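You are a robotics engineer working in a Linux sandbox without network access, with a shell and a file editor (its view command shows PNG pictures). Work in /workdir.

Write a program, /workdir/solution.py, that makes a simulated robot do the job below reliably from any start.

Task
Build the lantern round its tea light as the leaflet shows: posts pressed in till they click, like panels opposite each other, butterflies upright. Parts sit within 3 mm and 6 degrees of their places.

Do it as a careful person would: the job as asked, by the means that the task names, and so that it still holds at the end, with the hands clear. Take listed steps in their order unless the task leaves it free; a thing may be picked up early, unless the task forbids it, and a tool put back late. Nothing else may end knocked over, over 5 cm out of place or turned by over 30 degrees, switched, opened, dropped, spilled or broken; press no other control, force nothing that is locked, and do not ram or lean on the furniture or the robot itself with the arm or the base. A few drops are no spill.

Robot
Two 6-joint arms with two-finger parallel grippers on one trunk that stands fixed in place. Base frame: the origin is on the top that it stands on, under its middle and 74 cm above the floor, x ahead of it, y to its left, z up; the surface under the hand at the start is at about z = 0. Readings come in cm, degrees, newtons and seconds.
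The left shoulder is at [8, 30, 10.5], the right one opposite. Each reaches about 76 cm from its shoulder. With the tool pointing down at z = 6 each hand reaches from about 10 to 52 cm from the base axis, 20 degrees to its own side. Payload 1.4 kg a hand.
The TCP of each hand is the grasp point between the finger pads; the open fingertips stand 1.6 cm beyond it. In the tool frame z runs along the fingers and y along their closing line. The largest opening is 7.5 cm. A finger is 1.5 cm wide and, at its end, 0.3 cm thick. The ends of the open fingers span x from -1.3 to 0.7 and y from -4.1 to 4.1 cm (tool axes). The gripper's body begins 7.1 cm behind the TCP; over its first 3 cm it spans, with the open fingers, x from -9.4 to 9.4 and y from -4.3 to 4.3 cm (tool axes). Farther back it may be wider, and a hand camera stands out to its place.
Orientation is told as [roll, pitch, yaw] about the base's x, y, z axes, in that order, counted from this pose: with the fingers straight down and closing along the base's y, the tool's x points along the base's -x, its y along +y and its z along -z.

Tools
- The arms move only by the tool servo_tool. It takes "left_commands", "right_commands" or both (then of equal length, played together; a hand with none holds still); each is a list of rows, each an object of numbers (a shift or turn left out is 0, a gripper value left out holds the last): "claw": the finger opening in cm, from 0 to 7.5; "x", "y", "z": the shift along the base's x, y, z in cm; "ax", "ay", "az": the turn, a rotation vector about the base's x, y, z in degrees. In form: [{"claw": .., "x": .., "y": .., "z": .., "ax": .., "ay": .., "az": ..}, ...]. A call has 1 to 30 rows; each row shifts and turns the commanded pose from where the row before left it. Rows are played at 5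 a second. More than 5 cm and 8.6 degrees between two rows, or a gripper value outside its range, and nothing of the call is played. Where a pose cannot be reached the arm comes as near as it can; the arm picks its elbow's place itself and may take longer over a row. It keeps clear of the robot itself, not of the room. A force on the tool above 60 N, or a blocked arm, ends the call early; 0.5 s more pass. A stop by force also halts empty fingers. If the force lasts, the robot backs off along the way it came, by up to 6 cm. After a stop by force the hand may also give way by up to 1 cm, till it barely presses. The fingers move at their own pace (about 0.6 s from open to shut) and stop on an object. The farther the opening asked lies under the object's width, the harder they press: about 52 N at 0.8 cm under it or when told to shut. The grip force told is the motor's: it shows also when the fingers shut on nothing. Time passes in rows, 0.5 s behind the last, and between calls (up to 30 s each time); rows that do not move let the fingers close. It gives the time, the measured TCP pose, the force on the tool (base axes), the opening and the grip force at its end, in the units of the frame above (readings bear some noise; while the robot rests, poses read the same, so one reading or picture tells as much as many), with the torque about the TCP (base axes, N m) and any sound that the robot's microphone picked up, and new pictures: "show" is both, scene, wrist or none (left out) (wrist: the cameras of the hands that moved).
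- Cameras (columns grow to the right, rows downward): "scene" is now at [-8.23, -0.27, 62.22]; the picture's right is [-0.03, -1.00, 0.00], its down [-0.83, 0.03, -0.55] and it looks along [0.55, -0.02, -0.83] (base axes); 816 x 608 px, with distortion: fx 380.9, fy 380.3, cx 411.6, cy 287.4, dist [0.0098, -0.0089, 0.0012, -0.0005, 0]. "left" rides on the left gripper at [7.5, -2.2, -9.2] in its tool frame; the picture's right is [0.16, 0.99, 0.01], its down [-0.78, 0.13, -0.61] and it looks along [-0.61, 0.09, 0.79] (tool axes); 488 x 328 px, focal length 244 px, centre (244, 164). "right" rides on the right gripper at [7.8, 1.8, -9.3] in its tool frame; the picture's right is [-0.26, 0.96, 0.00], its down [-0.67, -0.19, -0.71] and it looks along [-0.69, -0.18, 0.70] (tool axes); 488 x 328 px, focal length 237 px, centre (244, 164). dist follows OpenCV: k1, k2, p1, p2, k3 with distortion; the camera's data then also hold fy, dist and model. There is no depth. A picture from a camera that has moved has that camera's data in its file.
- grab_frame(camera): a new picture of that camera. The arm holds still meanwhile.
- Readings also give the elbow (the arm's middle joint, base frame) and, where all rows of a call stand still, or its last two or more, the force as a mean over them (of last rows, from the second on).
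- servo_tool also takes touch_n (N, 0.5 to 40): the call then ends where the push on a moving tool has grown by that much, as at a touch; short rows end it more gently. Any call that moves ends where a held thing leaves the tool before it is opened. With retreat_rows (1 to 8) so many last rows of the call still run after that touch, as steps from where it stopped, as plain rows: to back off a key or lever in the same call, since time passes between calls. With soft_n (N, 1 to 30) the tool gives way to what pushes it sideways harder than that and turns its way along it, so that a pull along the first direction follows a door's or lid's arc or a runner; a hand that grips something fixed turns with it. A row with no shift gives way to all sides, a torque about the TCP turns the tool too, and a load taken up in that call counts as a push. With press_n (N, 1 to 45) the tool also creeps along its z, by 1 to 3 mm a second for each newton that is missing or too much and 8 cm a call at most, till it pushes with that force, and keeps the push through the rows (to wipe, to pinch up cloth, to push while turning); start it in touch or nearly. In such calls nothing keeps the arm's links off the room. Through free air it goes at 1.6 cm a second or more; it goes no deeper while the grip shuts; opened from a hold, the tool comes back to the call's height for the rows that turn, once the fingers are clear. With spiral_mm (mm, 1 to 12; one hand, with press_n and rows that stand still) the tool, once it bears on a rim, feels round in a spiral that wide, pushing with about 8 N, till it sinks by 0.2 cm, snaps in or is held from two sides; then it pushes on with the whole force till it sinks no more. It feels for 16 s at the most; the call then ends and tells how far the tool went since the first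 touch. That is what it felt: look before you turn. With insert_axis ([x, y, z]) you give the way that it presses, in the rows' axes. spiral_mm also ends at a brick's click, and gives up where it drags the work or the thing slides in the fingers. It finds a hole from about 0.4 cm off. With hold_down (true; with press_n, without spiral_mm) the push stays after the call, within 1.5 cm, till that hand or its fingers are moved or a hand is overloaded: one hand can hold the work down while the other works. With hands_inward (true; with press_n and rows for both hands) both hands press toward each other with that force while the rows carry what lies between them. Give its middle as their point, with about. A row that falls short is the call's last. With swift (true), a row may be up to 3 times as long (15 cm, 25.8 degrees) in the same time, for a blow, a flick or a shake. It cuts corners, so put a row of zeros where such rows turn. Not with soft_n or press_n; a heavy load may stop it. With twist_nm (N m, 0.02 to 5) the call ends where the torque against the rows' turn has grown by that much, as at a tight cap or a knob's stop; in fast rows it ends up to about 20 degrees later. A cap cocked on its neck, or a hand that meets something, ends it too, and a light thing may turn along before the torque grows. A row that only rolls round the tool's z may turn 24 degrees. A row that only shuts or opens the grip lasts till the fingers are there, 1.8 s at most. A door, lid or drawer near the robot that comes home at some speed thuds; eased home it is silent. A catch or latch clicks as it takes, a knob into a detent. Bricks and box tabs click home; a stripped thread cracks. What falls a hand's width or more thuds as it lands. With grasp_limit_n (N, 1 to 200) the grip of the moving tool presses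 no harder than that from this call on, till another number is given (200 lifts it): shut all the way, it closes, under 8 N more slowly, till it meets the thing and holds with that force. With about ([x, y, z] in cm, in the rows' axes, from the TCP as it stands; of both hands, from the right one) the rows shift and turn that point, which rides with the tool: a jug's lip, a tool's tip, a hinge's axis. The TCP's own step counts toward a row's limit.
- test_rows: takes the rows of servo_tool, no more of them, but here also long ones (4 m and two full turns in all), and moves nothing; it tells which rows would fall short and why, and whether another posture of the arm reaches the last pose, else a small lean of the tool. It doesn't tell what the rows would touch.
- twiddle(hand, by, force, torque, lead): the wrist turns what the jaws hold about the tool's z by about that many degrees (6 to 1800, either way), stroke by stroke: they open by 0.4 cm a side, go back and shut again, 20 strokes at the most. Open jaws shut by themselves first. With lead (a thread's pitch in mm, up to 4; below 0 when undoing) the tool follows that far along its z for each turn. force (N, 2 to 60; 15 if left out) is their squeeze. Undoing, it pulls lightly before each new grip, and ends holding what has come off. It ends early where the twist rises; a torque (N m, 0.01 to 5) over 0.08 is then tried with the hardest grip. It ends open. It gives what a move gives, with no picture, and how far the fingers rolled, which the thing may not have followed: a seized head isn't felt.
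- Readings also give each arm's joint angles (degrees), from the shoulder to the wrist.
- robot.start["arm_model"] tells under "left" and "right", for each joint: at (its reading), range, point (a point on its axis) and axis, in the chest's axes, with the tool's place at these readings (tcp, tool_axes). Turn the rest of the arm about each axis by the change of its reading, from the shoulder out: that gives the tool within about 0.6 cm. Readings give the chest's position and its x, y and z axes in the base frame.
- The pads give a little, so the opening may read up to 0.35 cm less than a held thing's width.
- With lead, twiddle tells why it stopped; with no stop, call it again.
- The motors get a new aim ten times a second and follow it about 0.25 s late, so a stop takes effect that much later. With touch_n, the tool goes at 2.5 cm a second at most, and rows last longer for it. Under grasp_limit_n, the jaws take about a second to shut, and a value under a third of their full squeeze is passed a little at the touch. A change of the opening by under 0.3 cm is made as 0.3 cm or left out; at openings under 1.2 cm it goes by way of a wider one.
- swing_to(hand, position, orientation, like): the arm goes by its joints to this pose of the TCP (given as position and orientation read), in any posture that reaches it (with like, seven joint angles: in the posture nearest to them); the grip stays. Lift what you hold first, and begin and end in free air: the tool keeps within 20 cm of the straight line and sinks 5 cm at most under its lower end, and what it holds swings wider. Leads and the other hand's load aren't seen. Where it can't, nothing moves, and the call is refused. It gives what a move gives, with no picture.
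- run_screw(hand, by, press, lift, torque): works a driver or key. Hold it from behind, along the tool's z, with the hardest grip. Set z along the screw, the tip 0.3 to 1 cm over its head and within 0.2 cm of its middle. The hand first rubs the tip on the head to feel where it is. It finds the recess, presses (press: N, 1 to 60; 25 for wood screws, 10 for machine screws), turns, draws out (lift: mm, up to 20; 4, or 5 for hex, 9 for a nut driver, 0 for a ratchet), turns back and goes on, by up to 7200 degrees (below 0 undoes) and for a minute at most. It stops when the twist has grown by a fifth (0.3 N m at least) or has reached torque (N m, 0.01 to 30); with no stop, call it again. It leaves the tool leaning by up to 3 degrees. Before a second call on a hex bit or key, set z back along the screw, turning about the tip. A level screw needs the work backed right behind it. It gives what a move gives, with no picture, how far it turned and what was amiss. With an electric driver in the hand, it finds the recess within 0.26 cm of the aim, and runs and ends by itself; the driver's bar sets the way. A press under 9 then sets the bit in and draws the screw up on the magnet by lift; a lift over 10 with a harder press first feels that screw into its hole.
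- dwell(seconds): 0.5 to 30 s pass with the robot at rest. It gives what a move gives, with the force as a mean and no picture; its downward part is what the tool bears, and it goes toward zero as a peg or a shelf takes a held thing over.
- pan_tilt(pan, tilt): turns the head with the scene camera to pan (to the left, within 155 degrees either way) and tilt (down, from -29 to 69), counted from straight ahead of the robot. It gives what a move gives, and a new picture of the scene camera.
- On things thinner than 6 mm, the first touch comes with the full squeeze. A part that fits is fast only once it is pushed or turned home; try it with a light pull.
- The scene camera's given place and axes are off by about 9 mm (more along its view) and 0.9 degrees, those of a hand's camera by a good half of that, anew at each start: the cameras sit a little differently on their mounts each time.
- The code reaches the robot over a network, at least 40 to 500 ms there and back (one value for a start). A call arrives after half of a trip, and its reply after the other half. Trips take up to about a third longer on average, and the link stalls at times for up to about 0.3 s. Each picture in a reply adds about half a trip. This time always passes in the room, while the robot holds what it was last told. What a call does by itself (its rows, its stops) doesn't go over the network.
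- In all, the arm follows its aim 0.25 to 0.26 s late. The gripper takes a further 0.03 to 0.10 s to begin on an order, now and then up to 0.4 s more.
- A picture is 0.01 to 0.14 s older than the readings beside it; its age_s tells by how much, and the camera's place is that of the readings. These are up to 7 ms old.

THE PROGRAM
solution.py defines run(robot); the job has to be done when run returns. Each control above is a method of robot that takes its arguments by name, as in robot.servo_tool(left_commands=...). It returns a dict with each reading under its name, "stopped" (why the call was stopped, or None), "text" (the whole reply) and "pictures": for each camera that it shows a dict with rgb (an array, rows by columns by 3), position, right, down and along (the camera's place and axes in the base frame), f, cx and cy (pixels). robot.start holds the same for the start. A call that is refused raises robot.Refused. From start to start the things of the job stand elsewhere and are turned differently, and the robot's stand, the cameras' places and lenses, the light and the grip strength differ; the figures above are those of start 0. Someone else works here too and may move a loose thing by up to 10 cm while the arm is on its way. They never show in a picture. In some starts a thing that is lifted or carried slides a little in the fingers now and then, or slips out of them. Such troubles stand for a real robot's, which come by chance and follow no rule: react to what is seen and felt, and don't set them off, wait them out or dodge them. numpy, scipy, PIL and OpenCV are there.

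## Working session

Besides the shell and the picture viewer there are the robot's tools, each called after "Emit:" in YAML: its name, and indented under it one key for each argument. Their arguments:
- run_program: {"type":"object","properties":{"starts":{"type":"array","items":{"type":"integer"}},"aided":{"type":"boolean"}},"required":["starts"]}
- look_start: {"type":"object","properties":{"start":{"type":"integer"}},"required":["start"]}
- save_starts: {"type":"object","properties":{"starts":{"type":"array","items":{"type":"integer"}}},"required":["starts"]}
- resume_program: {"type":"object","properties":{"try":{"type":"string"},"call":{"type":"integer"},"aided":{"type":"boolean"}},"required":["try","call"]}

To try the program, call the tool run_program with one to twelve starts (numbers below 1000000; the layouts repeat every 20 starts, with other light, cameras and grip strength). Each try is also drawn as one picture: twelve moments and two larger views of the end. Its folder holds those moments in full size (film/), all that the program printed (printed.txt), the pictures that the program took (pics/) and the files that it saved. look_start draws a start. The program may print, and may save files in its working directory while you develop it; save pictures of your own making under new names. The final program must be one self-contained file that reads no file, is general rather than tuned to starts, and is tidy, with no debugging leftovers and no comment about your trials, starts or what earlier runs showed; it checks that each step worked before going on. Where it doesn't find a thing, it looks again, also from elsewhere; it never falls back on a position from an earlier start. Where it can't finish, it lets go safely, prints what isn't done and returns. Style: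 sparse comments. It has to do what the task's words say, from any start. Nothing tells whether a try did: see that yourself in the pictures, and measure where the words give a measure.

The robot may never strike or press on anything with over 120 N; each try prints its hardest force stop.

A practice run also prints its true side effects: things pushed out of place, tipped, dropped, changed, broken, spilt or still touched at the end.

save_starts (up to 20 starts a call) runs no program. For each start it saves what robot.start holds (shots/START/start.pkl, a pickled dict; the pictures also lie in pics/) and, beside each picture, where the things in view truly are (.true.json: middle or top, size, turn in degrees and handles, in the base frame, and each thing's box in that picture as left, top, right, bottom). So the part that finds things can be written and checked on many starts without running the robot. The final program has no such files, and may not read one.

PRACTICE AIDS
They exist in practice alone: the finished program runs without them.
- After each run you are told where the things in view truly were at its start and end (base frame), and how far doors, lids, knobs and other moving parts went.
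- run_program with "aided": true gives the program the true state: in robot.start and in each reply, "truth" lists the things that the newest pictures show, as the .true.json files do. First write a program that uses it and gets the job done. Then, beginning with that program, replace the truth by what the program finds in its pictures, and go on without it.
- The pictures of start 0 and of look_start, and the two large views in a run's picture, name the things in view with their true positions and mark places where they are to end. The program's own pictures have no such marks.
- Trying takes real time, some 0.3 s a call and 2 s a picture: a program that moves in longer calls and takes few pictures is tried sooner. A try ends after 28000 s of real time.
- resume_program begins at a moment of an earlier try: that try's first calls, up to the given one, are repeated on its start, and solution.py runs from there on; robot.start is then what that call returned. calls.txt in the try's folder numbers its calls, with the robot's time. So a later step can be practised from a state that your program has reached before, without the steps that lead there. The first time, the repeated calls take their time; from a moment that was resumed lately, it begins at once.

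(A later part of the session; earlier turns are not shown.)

View /workdir/v/a.png

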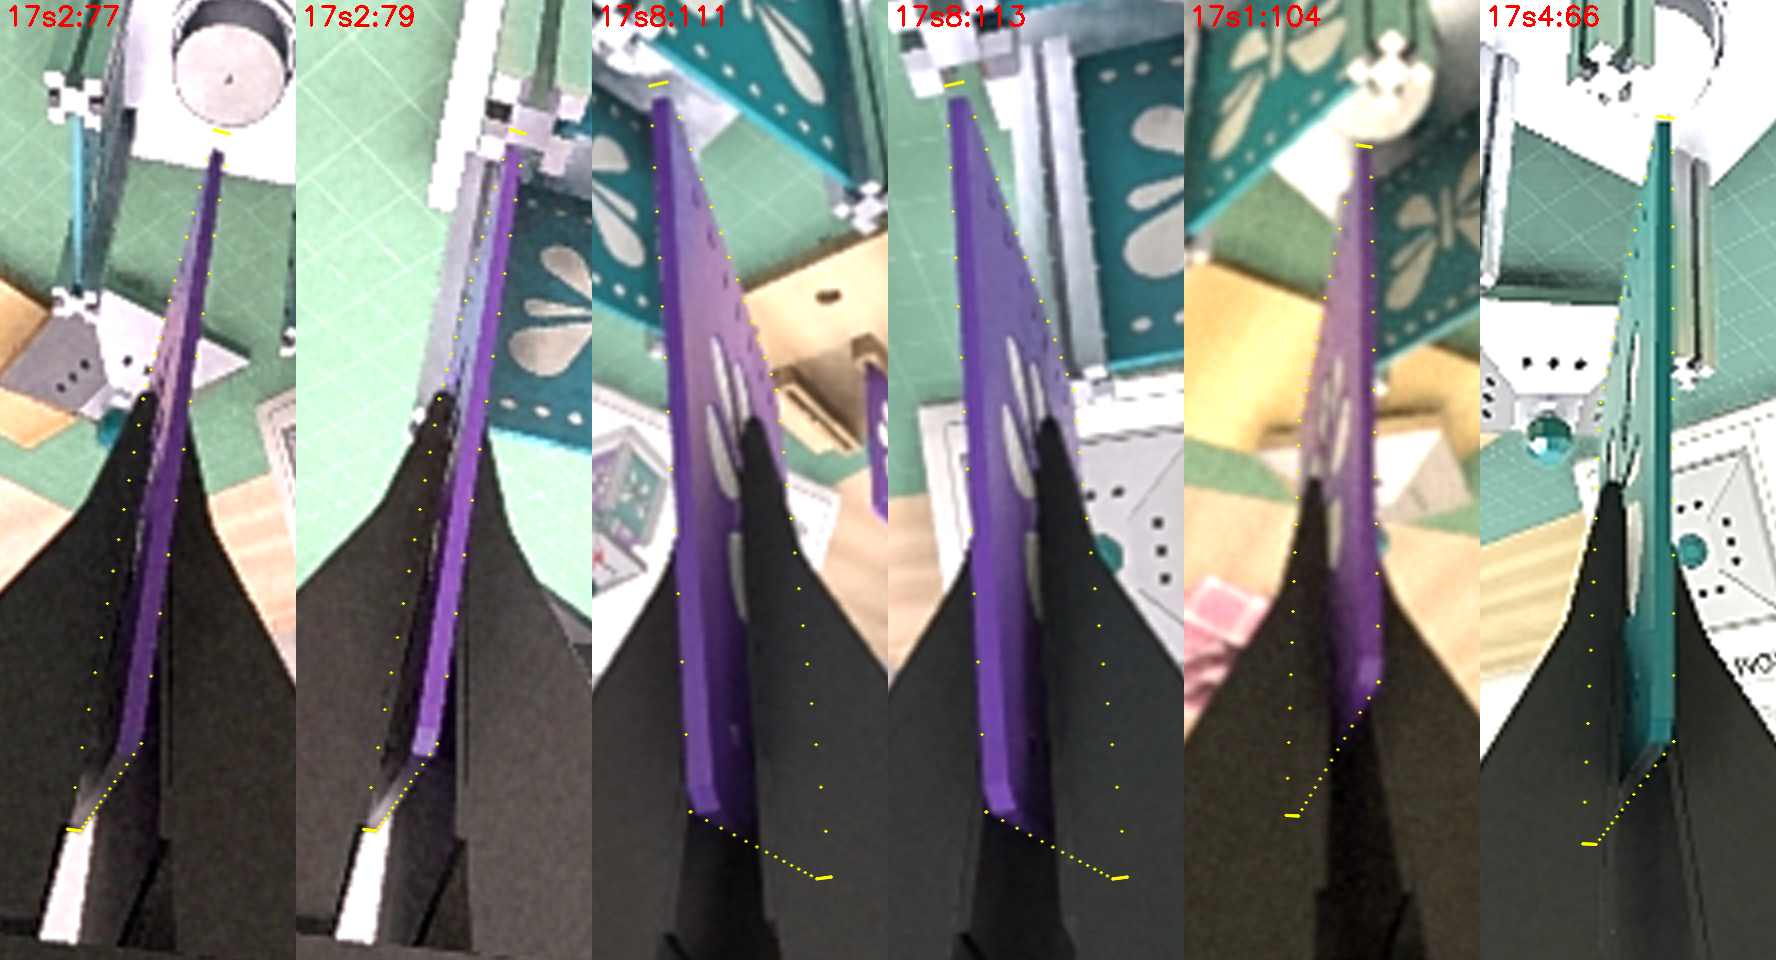

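```bash
cd /workdir && wc -l src/*.py && cat src/job.py
```

```text
   267 src/arm.py
   163 src/calib.py
    27 src/dev.py
    49 src/ex1.py
    55 src/ex2.py
    57 src/ex3.py
    12 src/ex4.py
   125 src/exA.py
   129 src/fit.py
   572 src/job.py
   123 src/kin.py
    23 src/kin0.py
     4 src/m1.py
    63 src/m2.py
   128 src/m3.py
   354 src/things.py
   196 src/view.py
  2347 total
# ---------------------------------------------------------------- knowing the bench

MIDDLE = np.array([28.0, 0, 0])
TABLE = (shift([25, 0, -5]), np.array([100, 100, 5]))
MAST = [(np.eye(4), [5.7, 5.7, 4]), (np.eye(4), [4, 4, 11]), (shift([-8, 0, 30]), [10, 4, 36])]


class Bench:
    """Where the things are, and the ways to look at them."""

    def __init__(self, robot):
        self.robot, self.busy, self.held, self.hold = robot, None, None, np.eye(4)
        self.things = []
        view = View(robot.grab_frame(camera="scene")["pictures"]["scene"])
        for pan, tilt in ((0, 56), (12, 62), (-12, 50), (0, 66)):
            grid = Grid(view)
            self.mat = upright([0, 0, 0], grid.heading())
            found = grid.locate(inv(self.mat) @ view.T)
            if found:
                break
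            view = View(robot.pan_tilt(pan=pan, tilt=tilt)["pictures"]["scene"])
        else:
            raise Failed("the cutting mat is not to be seen")
        self.head = self.mat @ found[0]
        self.arms = [Arm(robot, hand, self.mat) for hand in SIDE]

    def overview(self):
        view = View(self.robot.grab_frame(camera="scene")["pictures"]["scene"])
        view.T = self.head
        trace_view(None, view)
        return view

    def boxes(self, but=None, margin=0.0):
        things = [thing for whole in self.things if whole is not but for thing in (whole, *whole.parts)]
        return [box for thing in things if thing is not but for box in thing.boxes(margin)]

    def obstacles(self, arm, but=None):
        other = self.other(arm)
        mast = [(arm.model.stand @ T, half) for T, half in MAST]
        return [*self.boxes(but), *other.boxes(parked=other is self.busy), *mast, TABLE]

    def other(self, arm):
        return self.arms[arm is self.arms[0]]

    def park(self, arm):
        if norm(gap(arm.parking, arm.tool)[:3]) > 3:
            arm.travel(arm.parking, self.obstacles(arm))

    def engage(self, arm):
        """Clears the other arm out of the way, and calibrates this one on first use."""
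        if arm is not self.busy:
            self.park(self.other(arm))
            self.busy = arm
        for turn in (0, 55, -55, 20, -25, 40, -40, 0):
            if arm.model.fixes >= 4:
                return
            arm.travel(self.vantage(arm, apply(self.lantern.T, Z * BASE_TOP), 27, turn, 15, 5), self.obstacles(arm))
            if not arm.look(self.landmark).located:
                self.find_lantern()
        raise Failed(f"the {arm.hand} camera does not find the base")

    def landmark(self, view):
        """By how many grid cells a view has to be shifted to agree with the base's known place."""
        start = self.lantern.scan([view], 7, [0])[0][1]
        fit = self.lantern.fit([view], start)
        off = (self.lantern.T[:3, 3] - fit.T[:3, 3]) @ self.mat[:3, :3]
        trace("landmark", off, fit.share, fit.count)
        if fit.share < 0.6 or norm(wrap(off, PITCH)) > 0.4:
            return None
        self.close_ups.append(view)
        return self.mat[:3, :3] @ (off - wrap(off, PITCH))

    def nearest(self, point):
        return self.arms[int(point[1] < 0)]

    def vantage(self, arm, point, distance, turn=0, lean=5, room=2.5):
        """A pose from which the hand's camera looks down on the point, past what the hand holds; or None."""
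        out = point - [6, 30 * arm.side, 0]
        mount, boxes = arm.model.mount, self.obstacles(arm)
        rays = [mount[:3, :3] @ arm.lens.bearings([arm.lens.w * share, arm.lens.h / 3.8])
                for share in (self.held.windows if self.held else (0.5,))]
        if not rays:
            rays, lean = [unit(apply(self.hold, self.held.cue) - mount[:3, 3])], np.degrees(np.arcsin(self.hold[2, 0]))
        ways = [(abs(a) / 25 + abs(b) / 10 + abs(c) / 3, a, b, c) for a in (0, 25, -25, 50, -50, 80, -80, 110, -110)
                for b in (0, 10, -10, 20, -20, 30, -30, -42) for c in (0, 3, -3, 7, 12)]
        best = (1.0, None)
        for (_, a, b, c), ray in product(sorted(ways), rays):
            T = tool_pose(point, np.degrees(np.arctan2(out[1], out[0])) + turn + a, lean + b)
            T = T @ shift(-mount[:3, 3] - ray * (distance + c))
            q = arm.model.joints(T)
            if joint_room(q) > 3 and abs(q[0]) < 115:
                best = max(best, (arm.room(q, boxes), T), key=lambda b: b[0])
                if best[0] > room:
                    break
        return best[1]

    def close_up(self, point, distance, turn=0, arm=None):
        first = arm or self.nearest(point)
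        for arm in [first] if self.held else [first, self.other(first)]:
            if self.vantage(arm, point, distance, turn) is not None:
                self.engage(arm)
                arm.travel(self.vantage(arm, point, distance, turn), self.obstacles(arm))
                return arm.look()
        raise Failed("no hand camera can get a view")

    def outlooks(self):
        """Views of the whole bench, from ever more places."""
        yield self.overview()
        for arm in self.arms:
            self.park(arm)
        yield self.overview()
        if not self.held and any(arm.model.fixes >= 4 for arm in self.arms):
            for spot in ([20, -22, 0], [35, -24, 0], [28, -4, 0], [22, 18, 0], [36, 14, 0]):
                yield self.close_up(np.array(spot, float), 32)

    def candidates(self, thing, view, z, least):
        found = thing.scan([view], 38, count=12, T=upright(MIDDLE + Z * z, heading(thing.T)))
        found = [(score, T) for score, T in found if clearance(T[None, :3, 3] * [1, 1, 0.4], self.boxes(thing))[0] > 1.5
                 and all(apply(inv(other.T), T[:3, 3])[0] < 0 for other in self.things if isinstance(other, Leaflet))]
        trace("candidates", thing.name, [(round(float(s), 2), *T[:2, 3].round().tolist()) for s, T in found[:4]])
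        return [T for score, T in found[:4] if score > least]

    def find_lantern(self):
        for view in self.outlooks():
            for T in self.candidates(self.lantern, view, 0, 0.3):
                fit = self.lantern.fit([view], T, scaling=1e-5 if self.close_ups else 0.04)
                trace("lantern", fit.share, fit.count, fit.k)
                if fit.share > 0.72:
                    self.lantern.move(fit.T)
                    self.lantern.k = fit.k
                    return
        raise Failed("the base is not to be found")

    def find_rack(self):
        for view in self.outlooks():
            for T in self.candidates(self.rack, view, 0, 0.42):
                self.rack.move(T)
                return view
        raise Failed("the rack is not to be found")

    def find_loose(self, part):
        """Finds the tea light or the roof, and makes sure of it from close by."""
        for view in self.outlooks():
            for T in self.candidates(part, view, (part.height + 1) * part.k, part.likely)[:2]:
                part.T = T
                if part not in self.things:
                    self.things.append(part)
                for turn in (0, 45) * any(self.vantage(arm, T[:3, 3], 23) is not None for arm in self.arms):
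                    if part.spot(self.close_up(T[:3, 3] - Z * part.height / 2, 23, turn), 3, self.boxes(part, 0.05)):
                        return
                self.things.remove(part)
        raise Failed(f"the {part.name} is not to be found")

    def survey(self):
        self.lantern, self.close_ups = Lantern(np.eye(4)), []
        leaflet = Leaflet(shift(MIDDLE + X * 17))
        score, leaflet.T = leaflet.scan([self.overview()], 24)[0]
        self.things = [leaflet] * bool(score > 0.42)
        self.find_lantern()
        self.things.append(self.lantern)
        k = self.lantern.k
        self.rack, self.tea_light, self.roof = Rack(np.eye(4), k), TeaLight(np.eye(4), k), Roof(np.eye(4), k)
        self.rack.stock(self.find_rack())
        self.things.append(self.rack)
        for self.roof.T in self.candidates(self.roof, self.overview(), (self.roof.height + 1) * k, Roof.likely)[:1]:
            self.things.append(self.roof)
        self.engage(self.arms[1])
        k = self.lantern.fit(self.close_ups[-3:], scaling=0.02).k
        trace("scale", self.lantern.k, k, [part.name for part in self.rack.parts])
        for thing in (self.lantern, self.rack, self.tea_light, self.roof, *self.rack.parts):
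            thing.T[2, 3] *= k / thing.k
            thing.k = k

    def track(self, view, hiding=(), least=0.0):
        """Follows the lantern's small shifts, if over the least; tells whether the view shows it about there."""
        lantern = self.lantern
        start = upright(lantern.T[:3, 3] * [1, 1, 0], heading(lantern.T))
        spread = (0.3, 0.3, 0.002 if view.located else 0.1, 0.01, 0.01, 1.5)
        fit = lantern.fit([view], start, [*self.boxes(lantern, 0.1), *hiding], spread, (5, 3, 2, 1.5, 1.5))
        if fit.share < 0.6:
            start = lantern.scan([view], 2, range(-8, 9, 2), T=start)[0][1]
            other = lantern.fit([view], start, [*self.boxes(lantern, 0.1), *hiding], spread)
            fit = max(fit, other, key=lambda f: f.share)
        off = gap(fit.T, lantern.T)
        trace("track", view.located, fit.share, fit.count, off[[0, 1, 2, 5]])
        if fit.share < 0.5 or fit.count < 20:
            return False
        if norm(off * [1, 1, 0, 0, 0, 0.1]) >= least:
            lantern.move(fit.T)
        return True

    def in_the_way(self, tool, margin=0.15):
        return self.held.boxes(margin, tool @ self.hold) if self.held else []


# ---------------------------------------------------------------- building


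class Builder(Bench):
    def strain(self, arm, T, heights, boxes, opening):
        """How awkward a pose is for the arm when raised by these heights."""
        joints = [arm.model.joints(shift(Z * z) @ T) for z in heights]
        free = min(map(joint_room, joints))
        room = min(arm.room(q, boxes, opening, False) for q in joints) if free > 2.5 else 0
        stretch = norm(T[:2, 3] - [6, 30 * arm.side]) / 40
        return np.inf if room < 0.15 else 0.06 * max(0, 9 - free) ** 2 + 10 * max(0, 0.9 - room) ** 2 + stretch ** 2

    def facing(self, arm, part, grip, seat):
        """The cost, the best of the seat's like turns, and how far above it the fingers have to open."""
        boxes, rise = self.obstacles(arm, part), max(2.5 - grip[2, 3], part.rise + 1.5)
        seats = [seat @ upright([0, 0, 0], yaw) for yaw in part.likeness]
        return min(((self.strain(arm, self.lantern.T @ seat @ grip, (early, rise), boxes, part.opening)
                     + early + (early > 0),
                     seat, early) for seat in seats for early in part.glides), key=lambda c: c[0])

    def plan(self, part, seat):
        """The cost, arm, turn of the part's frame, grip and seat that leave the most room."""
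        best = (np.inf,)
        for arm in self.arms:
            boxes = self.obstacles(arm, part)
            turns = [upright([0, 0, 0], yaw) for yaw in part.likeness]
            for effort, grip in sorted(part.grips(), key=lambda g: g[0]):
                effort += 0.7 * (arm is not self.busy)
                corners = apply(inv(grip), part.outline())
                if effort > best[0] or corners[:, 2].min() < -6.2 or not arm.frames(apply(inv(grip), part.cue), 22):
                    continue
                take, turn = min(((self.strain(arm, part.T @ turn @ grip, (0, 2.5 - grip[2, 3]), boxes, part.opening), turn)
                                  for turn in turns), key=lambda c: c[0])
                if effort + take < best[0]:
                    put, turned, _ = self.facing(arm, part, grip, seat)
                    best = min(best, (effort + take + put, arm, turn, grip, turned), key=lambda c: c[0])
        return best

    def choose(self, parts, seat):
        for _ in range(2):
            plan, part = min(((self.plan(part, seat), part) for part in parts), key=lambda p: p[0][0])
            if len(plan) == 1:
                raise Failed(f"no arm can bring the {part.name} to its place")
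            _, arm, turn, grip, seat = plan
            ready = arm.model.fixes >= 4
            self.engage(arm)
            if ready:
                break
        trace("PLAN", part.name, plan[0], arm.hand, grip[:3, 3], np.degrees(np.arcsin(grip[0, 2])))
        part.T = part.T @ turn
        return arm, part, grip

    def take(self, arm, part, grip):
        """Picks the part up, once the hand's camera has seen it there."""
        arm.claw, above = part.opening, shift(Z * (2.5 - grip[2, 3]))
        for _ in range(3):
            arm.travel(above @ part.T @ grip, self.obstacles(arm))
            if not part.confirm(arm.look(), self.boxes(part, 0.05)):
                raise Failed(f"the {part.name} is no longer where it was")
            miss = gap(above @ part.T @ grip, arm.tool)
            if norm(miss[:2]) < 0.8 and norm(miss[3:]) < 5:
                break
        arm.trim(above @ part.T @ grip, Z, (0.15, 0.15, 0.6, 1, 1, 1))
        arm.line(part.T @ grip)
        arm.look()
        arm.trim(part.T @ grip, Z, (0.06, 0.06, 0.12, 0.6, 0.6, 0.8))
        trace("at", gap(part.T @ grip, arm.tool))
        if norm(gap(part.T @ grip, arm.tool)[:3]) < 0.5:
            arm.grip(0, part.squeeze)
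        if abs(arm.opening - part.width * part.k) > 0.35:
            self.let_go(arm, part)
            raise Failed(f"the fingers did not close on the {part.name}")
        self.held, self.hold, self.origin, arm.heard = part, inv(arm.tool) @ part.T, part.T, ""
        upward = unit(self.hold[:3, 2] * [1, 0, 1])
        self.hold = pose(np.array([np.cross(Y, upward), Y, upward]).T, self.hold[:3, 3] * [1, 0, 1])
        self.grasp = self.hold
        for group in (self.things, self.rack.parts, self.lantern.parts):
            if part in group:
                group.remove(part)
        arm.load = apply(self.hold, part.outline())
        if not arm.line(shift(Z * part.lift) @ arm.tool):
            raise Failed(f"the {part.name} did not come up")

    def let_go(self, arm, part):
        arm.relax()
        arm.grip(part.opening)
        self.held, arm.load = None, np.zeros((0, 3))
        arm.line(shift(Z * max(1.5, part.T[2, 3] + 2.5 - arm.tool[2, 3])) @ arm.tool)

    def hang(self, arm, T):
        self.held.T, self.hold = T, inv(arm.tool) @ T
        arm.load = apply(self.hold, self.held.outline())
        if norm(arm.load - apply(self.grasp, self.held.outline())).max() > 0.25:
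            self.grasp = self.hold

    def gauge(self, arm, part, view, afar=False):
        """Measures how the part sits between the fingers; tells whether that is known now."""
        part.T = view.tool @ self.grasp
        if isinstance(part, Post):
            slide = part.held().slide(view)
            trace("slide", slide)
            if abs(slide) > (0.15 if afar else 0.27):
                self.hang(arm, part.T @ shift(Z * slide))
            # Near the base the post mirrors it, and its tip does not stand out.
            if not afar:
                return abs(slide) <= 0.27
        fit = part.held().in_hand(view, self.boxes(margin=0.05))
        trace("gauge", fit.share, fit.count, gap(inv(view.tool @ self.hold) @ fit.T, np.eye(4)))
        if fit.share < 0.6 or fit.count < 10:
            return False
        self.hang(arm, fit.T)
        return True

    def inspect(self, arm, part):
        """Looks from well above at the lantern, and at the held part against it."""
        for turn in (0, 0, 30, -30):
            view = self.close_up(apply(self.lantern.T, Z * 2.9), 30, turn, arm)
            if not self.track(view, self.in_the_way(view.tool)):
                self.find_lantern()
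            elif self.gauge(arm, part, view, afar=True):
                return
        raise Failed(f"the {part.name} is not to be seen in the fingers")

    def watch(self, arm, part):
        """Looks where the lantern is; tells whether it is known how the part sits in the fingers."""
        view = arm.look()
        if arm.opening < 0.3 * part.width:
            raise Failed(f"the {part.name} has slipped out")
        if not (self.track(view, self.in_the_way(view.tool))
                or self.track(self.overview(), self.in_the_way(view.tool, 0.3) + arm.boxes(), 0.17)):
            raise Failed("the lantern is no longer where it was")
        return self.gauge(arm, part, view)

    def hover(self, arm, part, target):
        """Brings the part's foot to the target, given in the lantern's frame; false if the part's hold is in doubt."""
        def goal(height=0.0):
            return shift(Z * height) @ self.lantern.T @ target @ inv(self.hold @ part.foot)

        if norm(gap(goal(0.5), arm.tool)[:3]) > 1.5:
            arm.travel(goal(1.5), self.obstacles(arm))
            if not self.watch(arm, part):
                return False
        for _ in range(5):
            foot = self.hold @ part.foot
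            miss = gap(goal() @ foot, arm.tool @ foot)
            if (np.abs(miss) < 1.5 * np.array(part.leeway)).all():
                break
            if norm(miss[:3]) > 0.5 or norm(miss[3:]) > 2 or miss[2] > 0.2:
                arm.line(goal(0.25))
            arm.trim(goal(), foot[:3, 3], part.leeway)
            if not self.watch(arm, part):
                return False
        return norm(gap(goal() @ foot, arm.tool @ foot)[:2]) < 0.2

    def enter(self, arm, part, seat):
        """Dips the part into the mouth of its seat, feeling round where it does not go in at once."""
        mouth = shift(Z * part.rise * part.k) @ seat @ part.foot
        bias, misses, sure = np.zeros(3), 0, True

        def depth():
            return (self.lantern.T @ mouth - arm.tool @ self.hold @ part.foot)[2, 3]

        for _ in range(14):
            if not sure:
                self.inspect(arm, part)
            rate = arm.rates((self.hold @ part.foot)[:3, 3])[:3, 1]
            feel = rot(Z * 137.5 * misses)[0] * 0.05 * np.sqrt(max(0, misses - 1))
            sure = self.hover(arm, part, shift((0.25 * rate / rate[2] + bias + feel) @ self.lantern.T[:3, :3]) @ mouth)
            trace("HOVER", sure, 10 * gap(inv(self.lantern.T @ mouth) @ arm.tool @ self.hold @ part.foot, np.eye(4)))
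            if sure:
                for extra in (1.3, 1.8):
                    if depth() < part.bite + 0.05:
                        angle = (part.dip - depth()) / -rate[2] + extra
                        arm.nod([*np.linspace(1.2, angle, 4), angle, angle])
                sure = self.watch(arm, part)
                trace("DIP", part.name, misses, 10 * gap(inv(self.lantern.T @ mouth) @ arm.tool @ self.hold @ part.foot, np.eye(4)), arm.force)
                if depth() > part.bite and (isinstance(part, Post) or self.lower(arm, part, seat)):
                    return
                if isinstance(part, Post) and abs(depth()) < 0.4:
                    # Touch tells what the picture cannot: how far along the line of sight the peg is.
                    ray = (arm.tool @ (self.hold @ part.foot - arm.model.mount))[:3, 3]
                    bias = -depth() * ray / ray[2]
                misses += 1
                sure = sure and misses % 3 > 0
            arm.relax()
            arm.line(shift(Z * max(0.3, depth() + 0.6)) @ arm.tool)
        raise Failed(f"the {part.name} does not go in")

    def lower(self, arm, part, seat):
        """Slides the part down in stages, as far as the hand has room; tells whether it went freely."""
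        def left():
            return (arm.tool @ self.hold - self.lantern.T @ seat)[2, 3]

        T, boxes = self.lantern.T @ seat @ inv(self.hold), self.obstacles(arm)
        early = next((z for z in part.glides if arm.room(arm.reach(shift(Z * z) @ T), boxes, part.opening, False) > 0.2),
                     part.glides[-1])
        for height in np.linspace(left(), early or -0.35, int(abs(left() - early) / 1.6) + 2)[1:]:
            arm.line(shift(Z * height) @ T)
            trace("lower", height, left(), arm.force)
            if left() > max(height, -0.2) + 0.6:
                return False
        return True

    def click(self, arm, point, travel, most=54):
        """Pushes ever harder till the part is heard to snap in, or the fingers slip."""
        q, level = arm.reach(shift(-Z * travel) @ arm.tool), apply(arm.tool, point)[2] - travel
        for force in range(6, most + 1, 6):
            if arm.clicked or apply(arm.tool, point)[2] < level - 0.4 - 0.02 * force or not arm.bear(q, point, force):
                break
        arm.relax()

    def push_down(self, arm, part, seat, most):
        """Presses a standing part home with the shut fingertips."""
        top, tip, boxes = part.T[:3, 3], np.array([0.45, 0, 1.6]), self.obstacles(arm, part)
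        poses = [pinch([0, 0, 0], lean, tip) for lean in (4, 10, 18, 26, 34)]
        out = top - [6, 30 * arm.side, 0]
        for T in (upright(top + Z * 0.3, np.degrees(np.arctan2(out[1], out[0]))) @ T for T in poses):
            if joint_room(arm.model.joints(shift(Z * 1.5) @ T)) > 4 and arm.room(arm.model.joints(T), boxes, 0) > 0.5:
                arm.grip(0)
                arm.travel(shift(Z * 1.2) @ T, self.obstacles(arm))
                for _ in range(2):
                    arm.look()
                    arm.trim(T, tip, (0.05, 0.05, 0.12, 2, 2, 3))
                arm.nod([1.2, 1.8, 2.3, 2.3])
                self.click(arm, tip, apply(arm.tool, tip)[2] - seat[2, 3], most)
                arm.line(shift(Z * 1.5) @ T)
                return

    def seated(self, arm, part, seat):
        """Measures the part against its place, from up to three sides."""
        for turn in (None, 0, 50, -50):
            place = self.lantern.T @ seat
            view = arm.look() if turn is None else self.close_up(place[:3, 3] - Z * 2, 24, turn, arm)
            self.track(view)
            place = self.lantern.T @ seat
            model = part.held() if isinstance(part, TeaLight) else part
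            fit = model.fit([view], place, self.boxes(part, 0.05), part.play)
            off = gap(inv(place) @ fit.T, np.eye(4))
            trace("SEATED", part.name, turn, fit.share, fit.count, off)
            if fit.share > 0.6 and fit.count >= 15 and norm(off[:3]) < 0.28 and norm(off[3:]) < 4:
                return True
        return False

    def source(self, parts):
        """Those of the parts that a close look finds, as they stand now."""
        loose = parts[0] in (self.tea_light, self.roof)
        for turn in (0, 0, 40, -40):
            if loose and parts[0] not in self.lantern.parts:
                self.find_loose(parts[0])
                return parts
            middle = np.mean([part.T[:3, 3] for part in parts], 0)
            view = self.close_up(middle, 21, turn, None if turn else self.busy)
            found = [part for part in parts if part.spot(view, 3 if loose else 1.3, self.boxes(part, 0.05))]
            if found:
                return found
            if not loose:
                self.find_rack()
            elif turn:
                self.lantern.parts.remove(parts[0])
        raise Failed(f"no {parts[0].name} is to be found")

    def put(self, arm, part, seat):
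        """Brings the held part home and lets go; gives the seat, turned as the part is."""
        self.inspect(arm, part)
        seat = self.facing(arm, part, inv(self.hold), seat)[1]
        self.enter(arm, part, seat)
        if isinstance(part, Post):
            self.click(arm, (self.hold @ part.foot)[:3, 3], (arm.tool @ self.hold)[2, 3] - seat[2, 3])
        self.placed, part.T = part, self.lantern.T @ seat
        self.lantern.parts.append(part)
        self.let_go(arm, part)
        return seat

    def finish(self, arm, part, seat):
        """Makes sure that the part is home; one that lies amiss is left to be taken again."""
        seated = self.seated(arm, part, seat)
        if isinstance(part, Post):
            if seated and not arm.clicked:
                self.push_down(arm, part, seat, 54)
                if not arm.clicked:
                    raise Failed("the post did not click")
            seated = arm.clicked
        if not seated:
            self.placed = None
            raise Failed(f"the {part.name} is not in its place")

    def back_off(self):
        arm, part = self.busy, self.held
        arm.relax()
        if part and arm.opening < 0.3 * part.width:
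            self.held, arm.load, part.T = None, np.zeros((0, 3)), self.origin
            if isinstance(part, (Post, Panel)):
                self.rack.parts.append(part)
        for _ in range(6):
            above = shift(Z * 2) @ arm.tool
            if arm.room(arm.q, [*self.boxes(), TABLE]) > 1.2 or joint_room(arm.model.joints(above)) < 1:
                break
            arm.line(above)

    def build_in(self, parts, seat):
        """Builds one of the parts in, and takes the work up again where something goes wrong."""
        self.placed = None
        for attempt in range(7):
            try:
                if attempt:
                    self.back_off()
                if not self.held and not self.placed:
                    amiss = [part for part in parts if part in self.lantern.parts]
                    self.take(*self.choose(self.source(amiss or parts), seat))
                if self.held:
                    seat = self.put(self.busy, self.held, seat)
                return self.finish(self.busy, self.placed, seat)
            except (Failed, self.robot.Refused) as trouble:
                trace("TROUBLE", trouble)
                reason = str(trouble)
        raise Failed(reason)

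    def panel_steps(self):
        """Gives each panel its side, like ones opposite, as suits the arms best."""
        panels = sorted(self.rack.parts, key=lambda part: part.colour != "teal")
        sides = [upright([0, 0, 0], yaw) @ shift(np.array([0, SOCKET, BASE_TOP + Panel.height]) * self.lantern.k)
                 for yaw in (0, 90, 180, 270)]
        costs = np.array([[min(99, self.plan(panel, side)[0]) for side in sides] for panel in panels])
        orders = [np.array([a, a + 2, a + b, a + b + 2]) % 4 for a in range(4) for b in (1, 3)]
        order = min(orders, key=lambda order: np.sum(costs[range(4), order] ** 2))
        return [([panel], sides[k]) for panel, k in zip(panels, order)]

    def steps(self):
        k = self.lantern.k
        yield [self.tea_light], shift(Z * (BASE_TOP + TeaLight.height) * k)
        sockets = [shift((corner * SOCKET + Z * POST_TOP) * k) for corner in CORNERS]
        for socket in sorted(sockets, key=lambda T: -norm((self.lantern.T @ T)[:2, 3] - [0, 20])):
            yield [part for part in self.rack.parts if isinstance(part, Post)], socket
        yield from self.panel_steps()
        yield [self.roof], shift(Z * (POST_TOP - Roof.rise + Roof.height) * k)

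    def build(self, to_do):
        self.survey()
        for parts, seat in self.steps():
            self.build_in(parts, seat)
            to_do.remove(parts[0].name)
            trace("DONE", parts[0].name, self.busy.reply["t"])

    def put_back(self, arm, part):
        """Sets the held part down where it came from."""
        arm.travel(shift(Z * part.lift) @ self.origin @ inv(self.hold), self.obstacles(arm))
        for height in (0.7, 0.5):
            arm.look()
            arm.trim(shift(Z * part.lift * height) @ self.origin @ inv(self.hold), Z, part.leeway)
        arm.line(self.origin @ inv(self.hold))
        part.T = self.origin
        self.things.append(part)
        self.let_go(arm, part)

    def leave(self):
        if self.busy:
            self.back_off()
            if self.held:
                self.put_back(self.busy, self.held)
            self.park(self.busy)


def run(robot):
    to_do = ["tea light"] + ["post"] * 4 + ["teal panel"] * 2 + ["purple panel"] * 2 + ["roof"]
    builder = None
    try:
        builder = Builder(robot)
        builder.build(to_do)
    except (Failed, robot.Refused) as trouble:
        print(f"Stopped: {trouble}. Not built in: {', '.join(to_do)}.")
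    try:
        if builder:
            builder.leave()
    except (Failed, robot.Refused) as trouble:
        print(f"The hands are not cleared away: {trouble}.")
    if not to_do:
        print("The lantern is built.")
```

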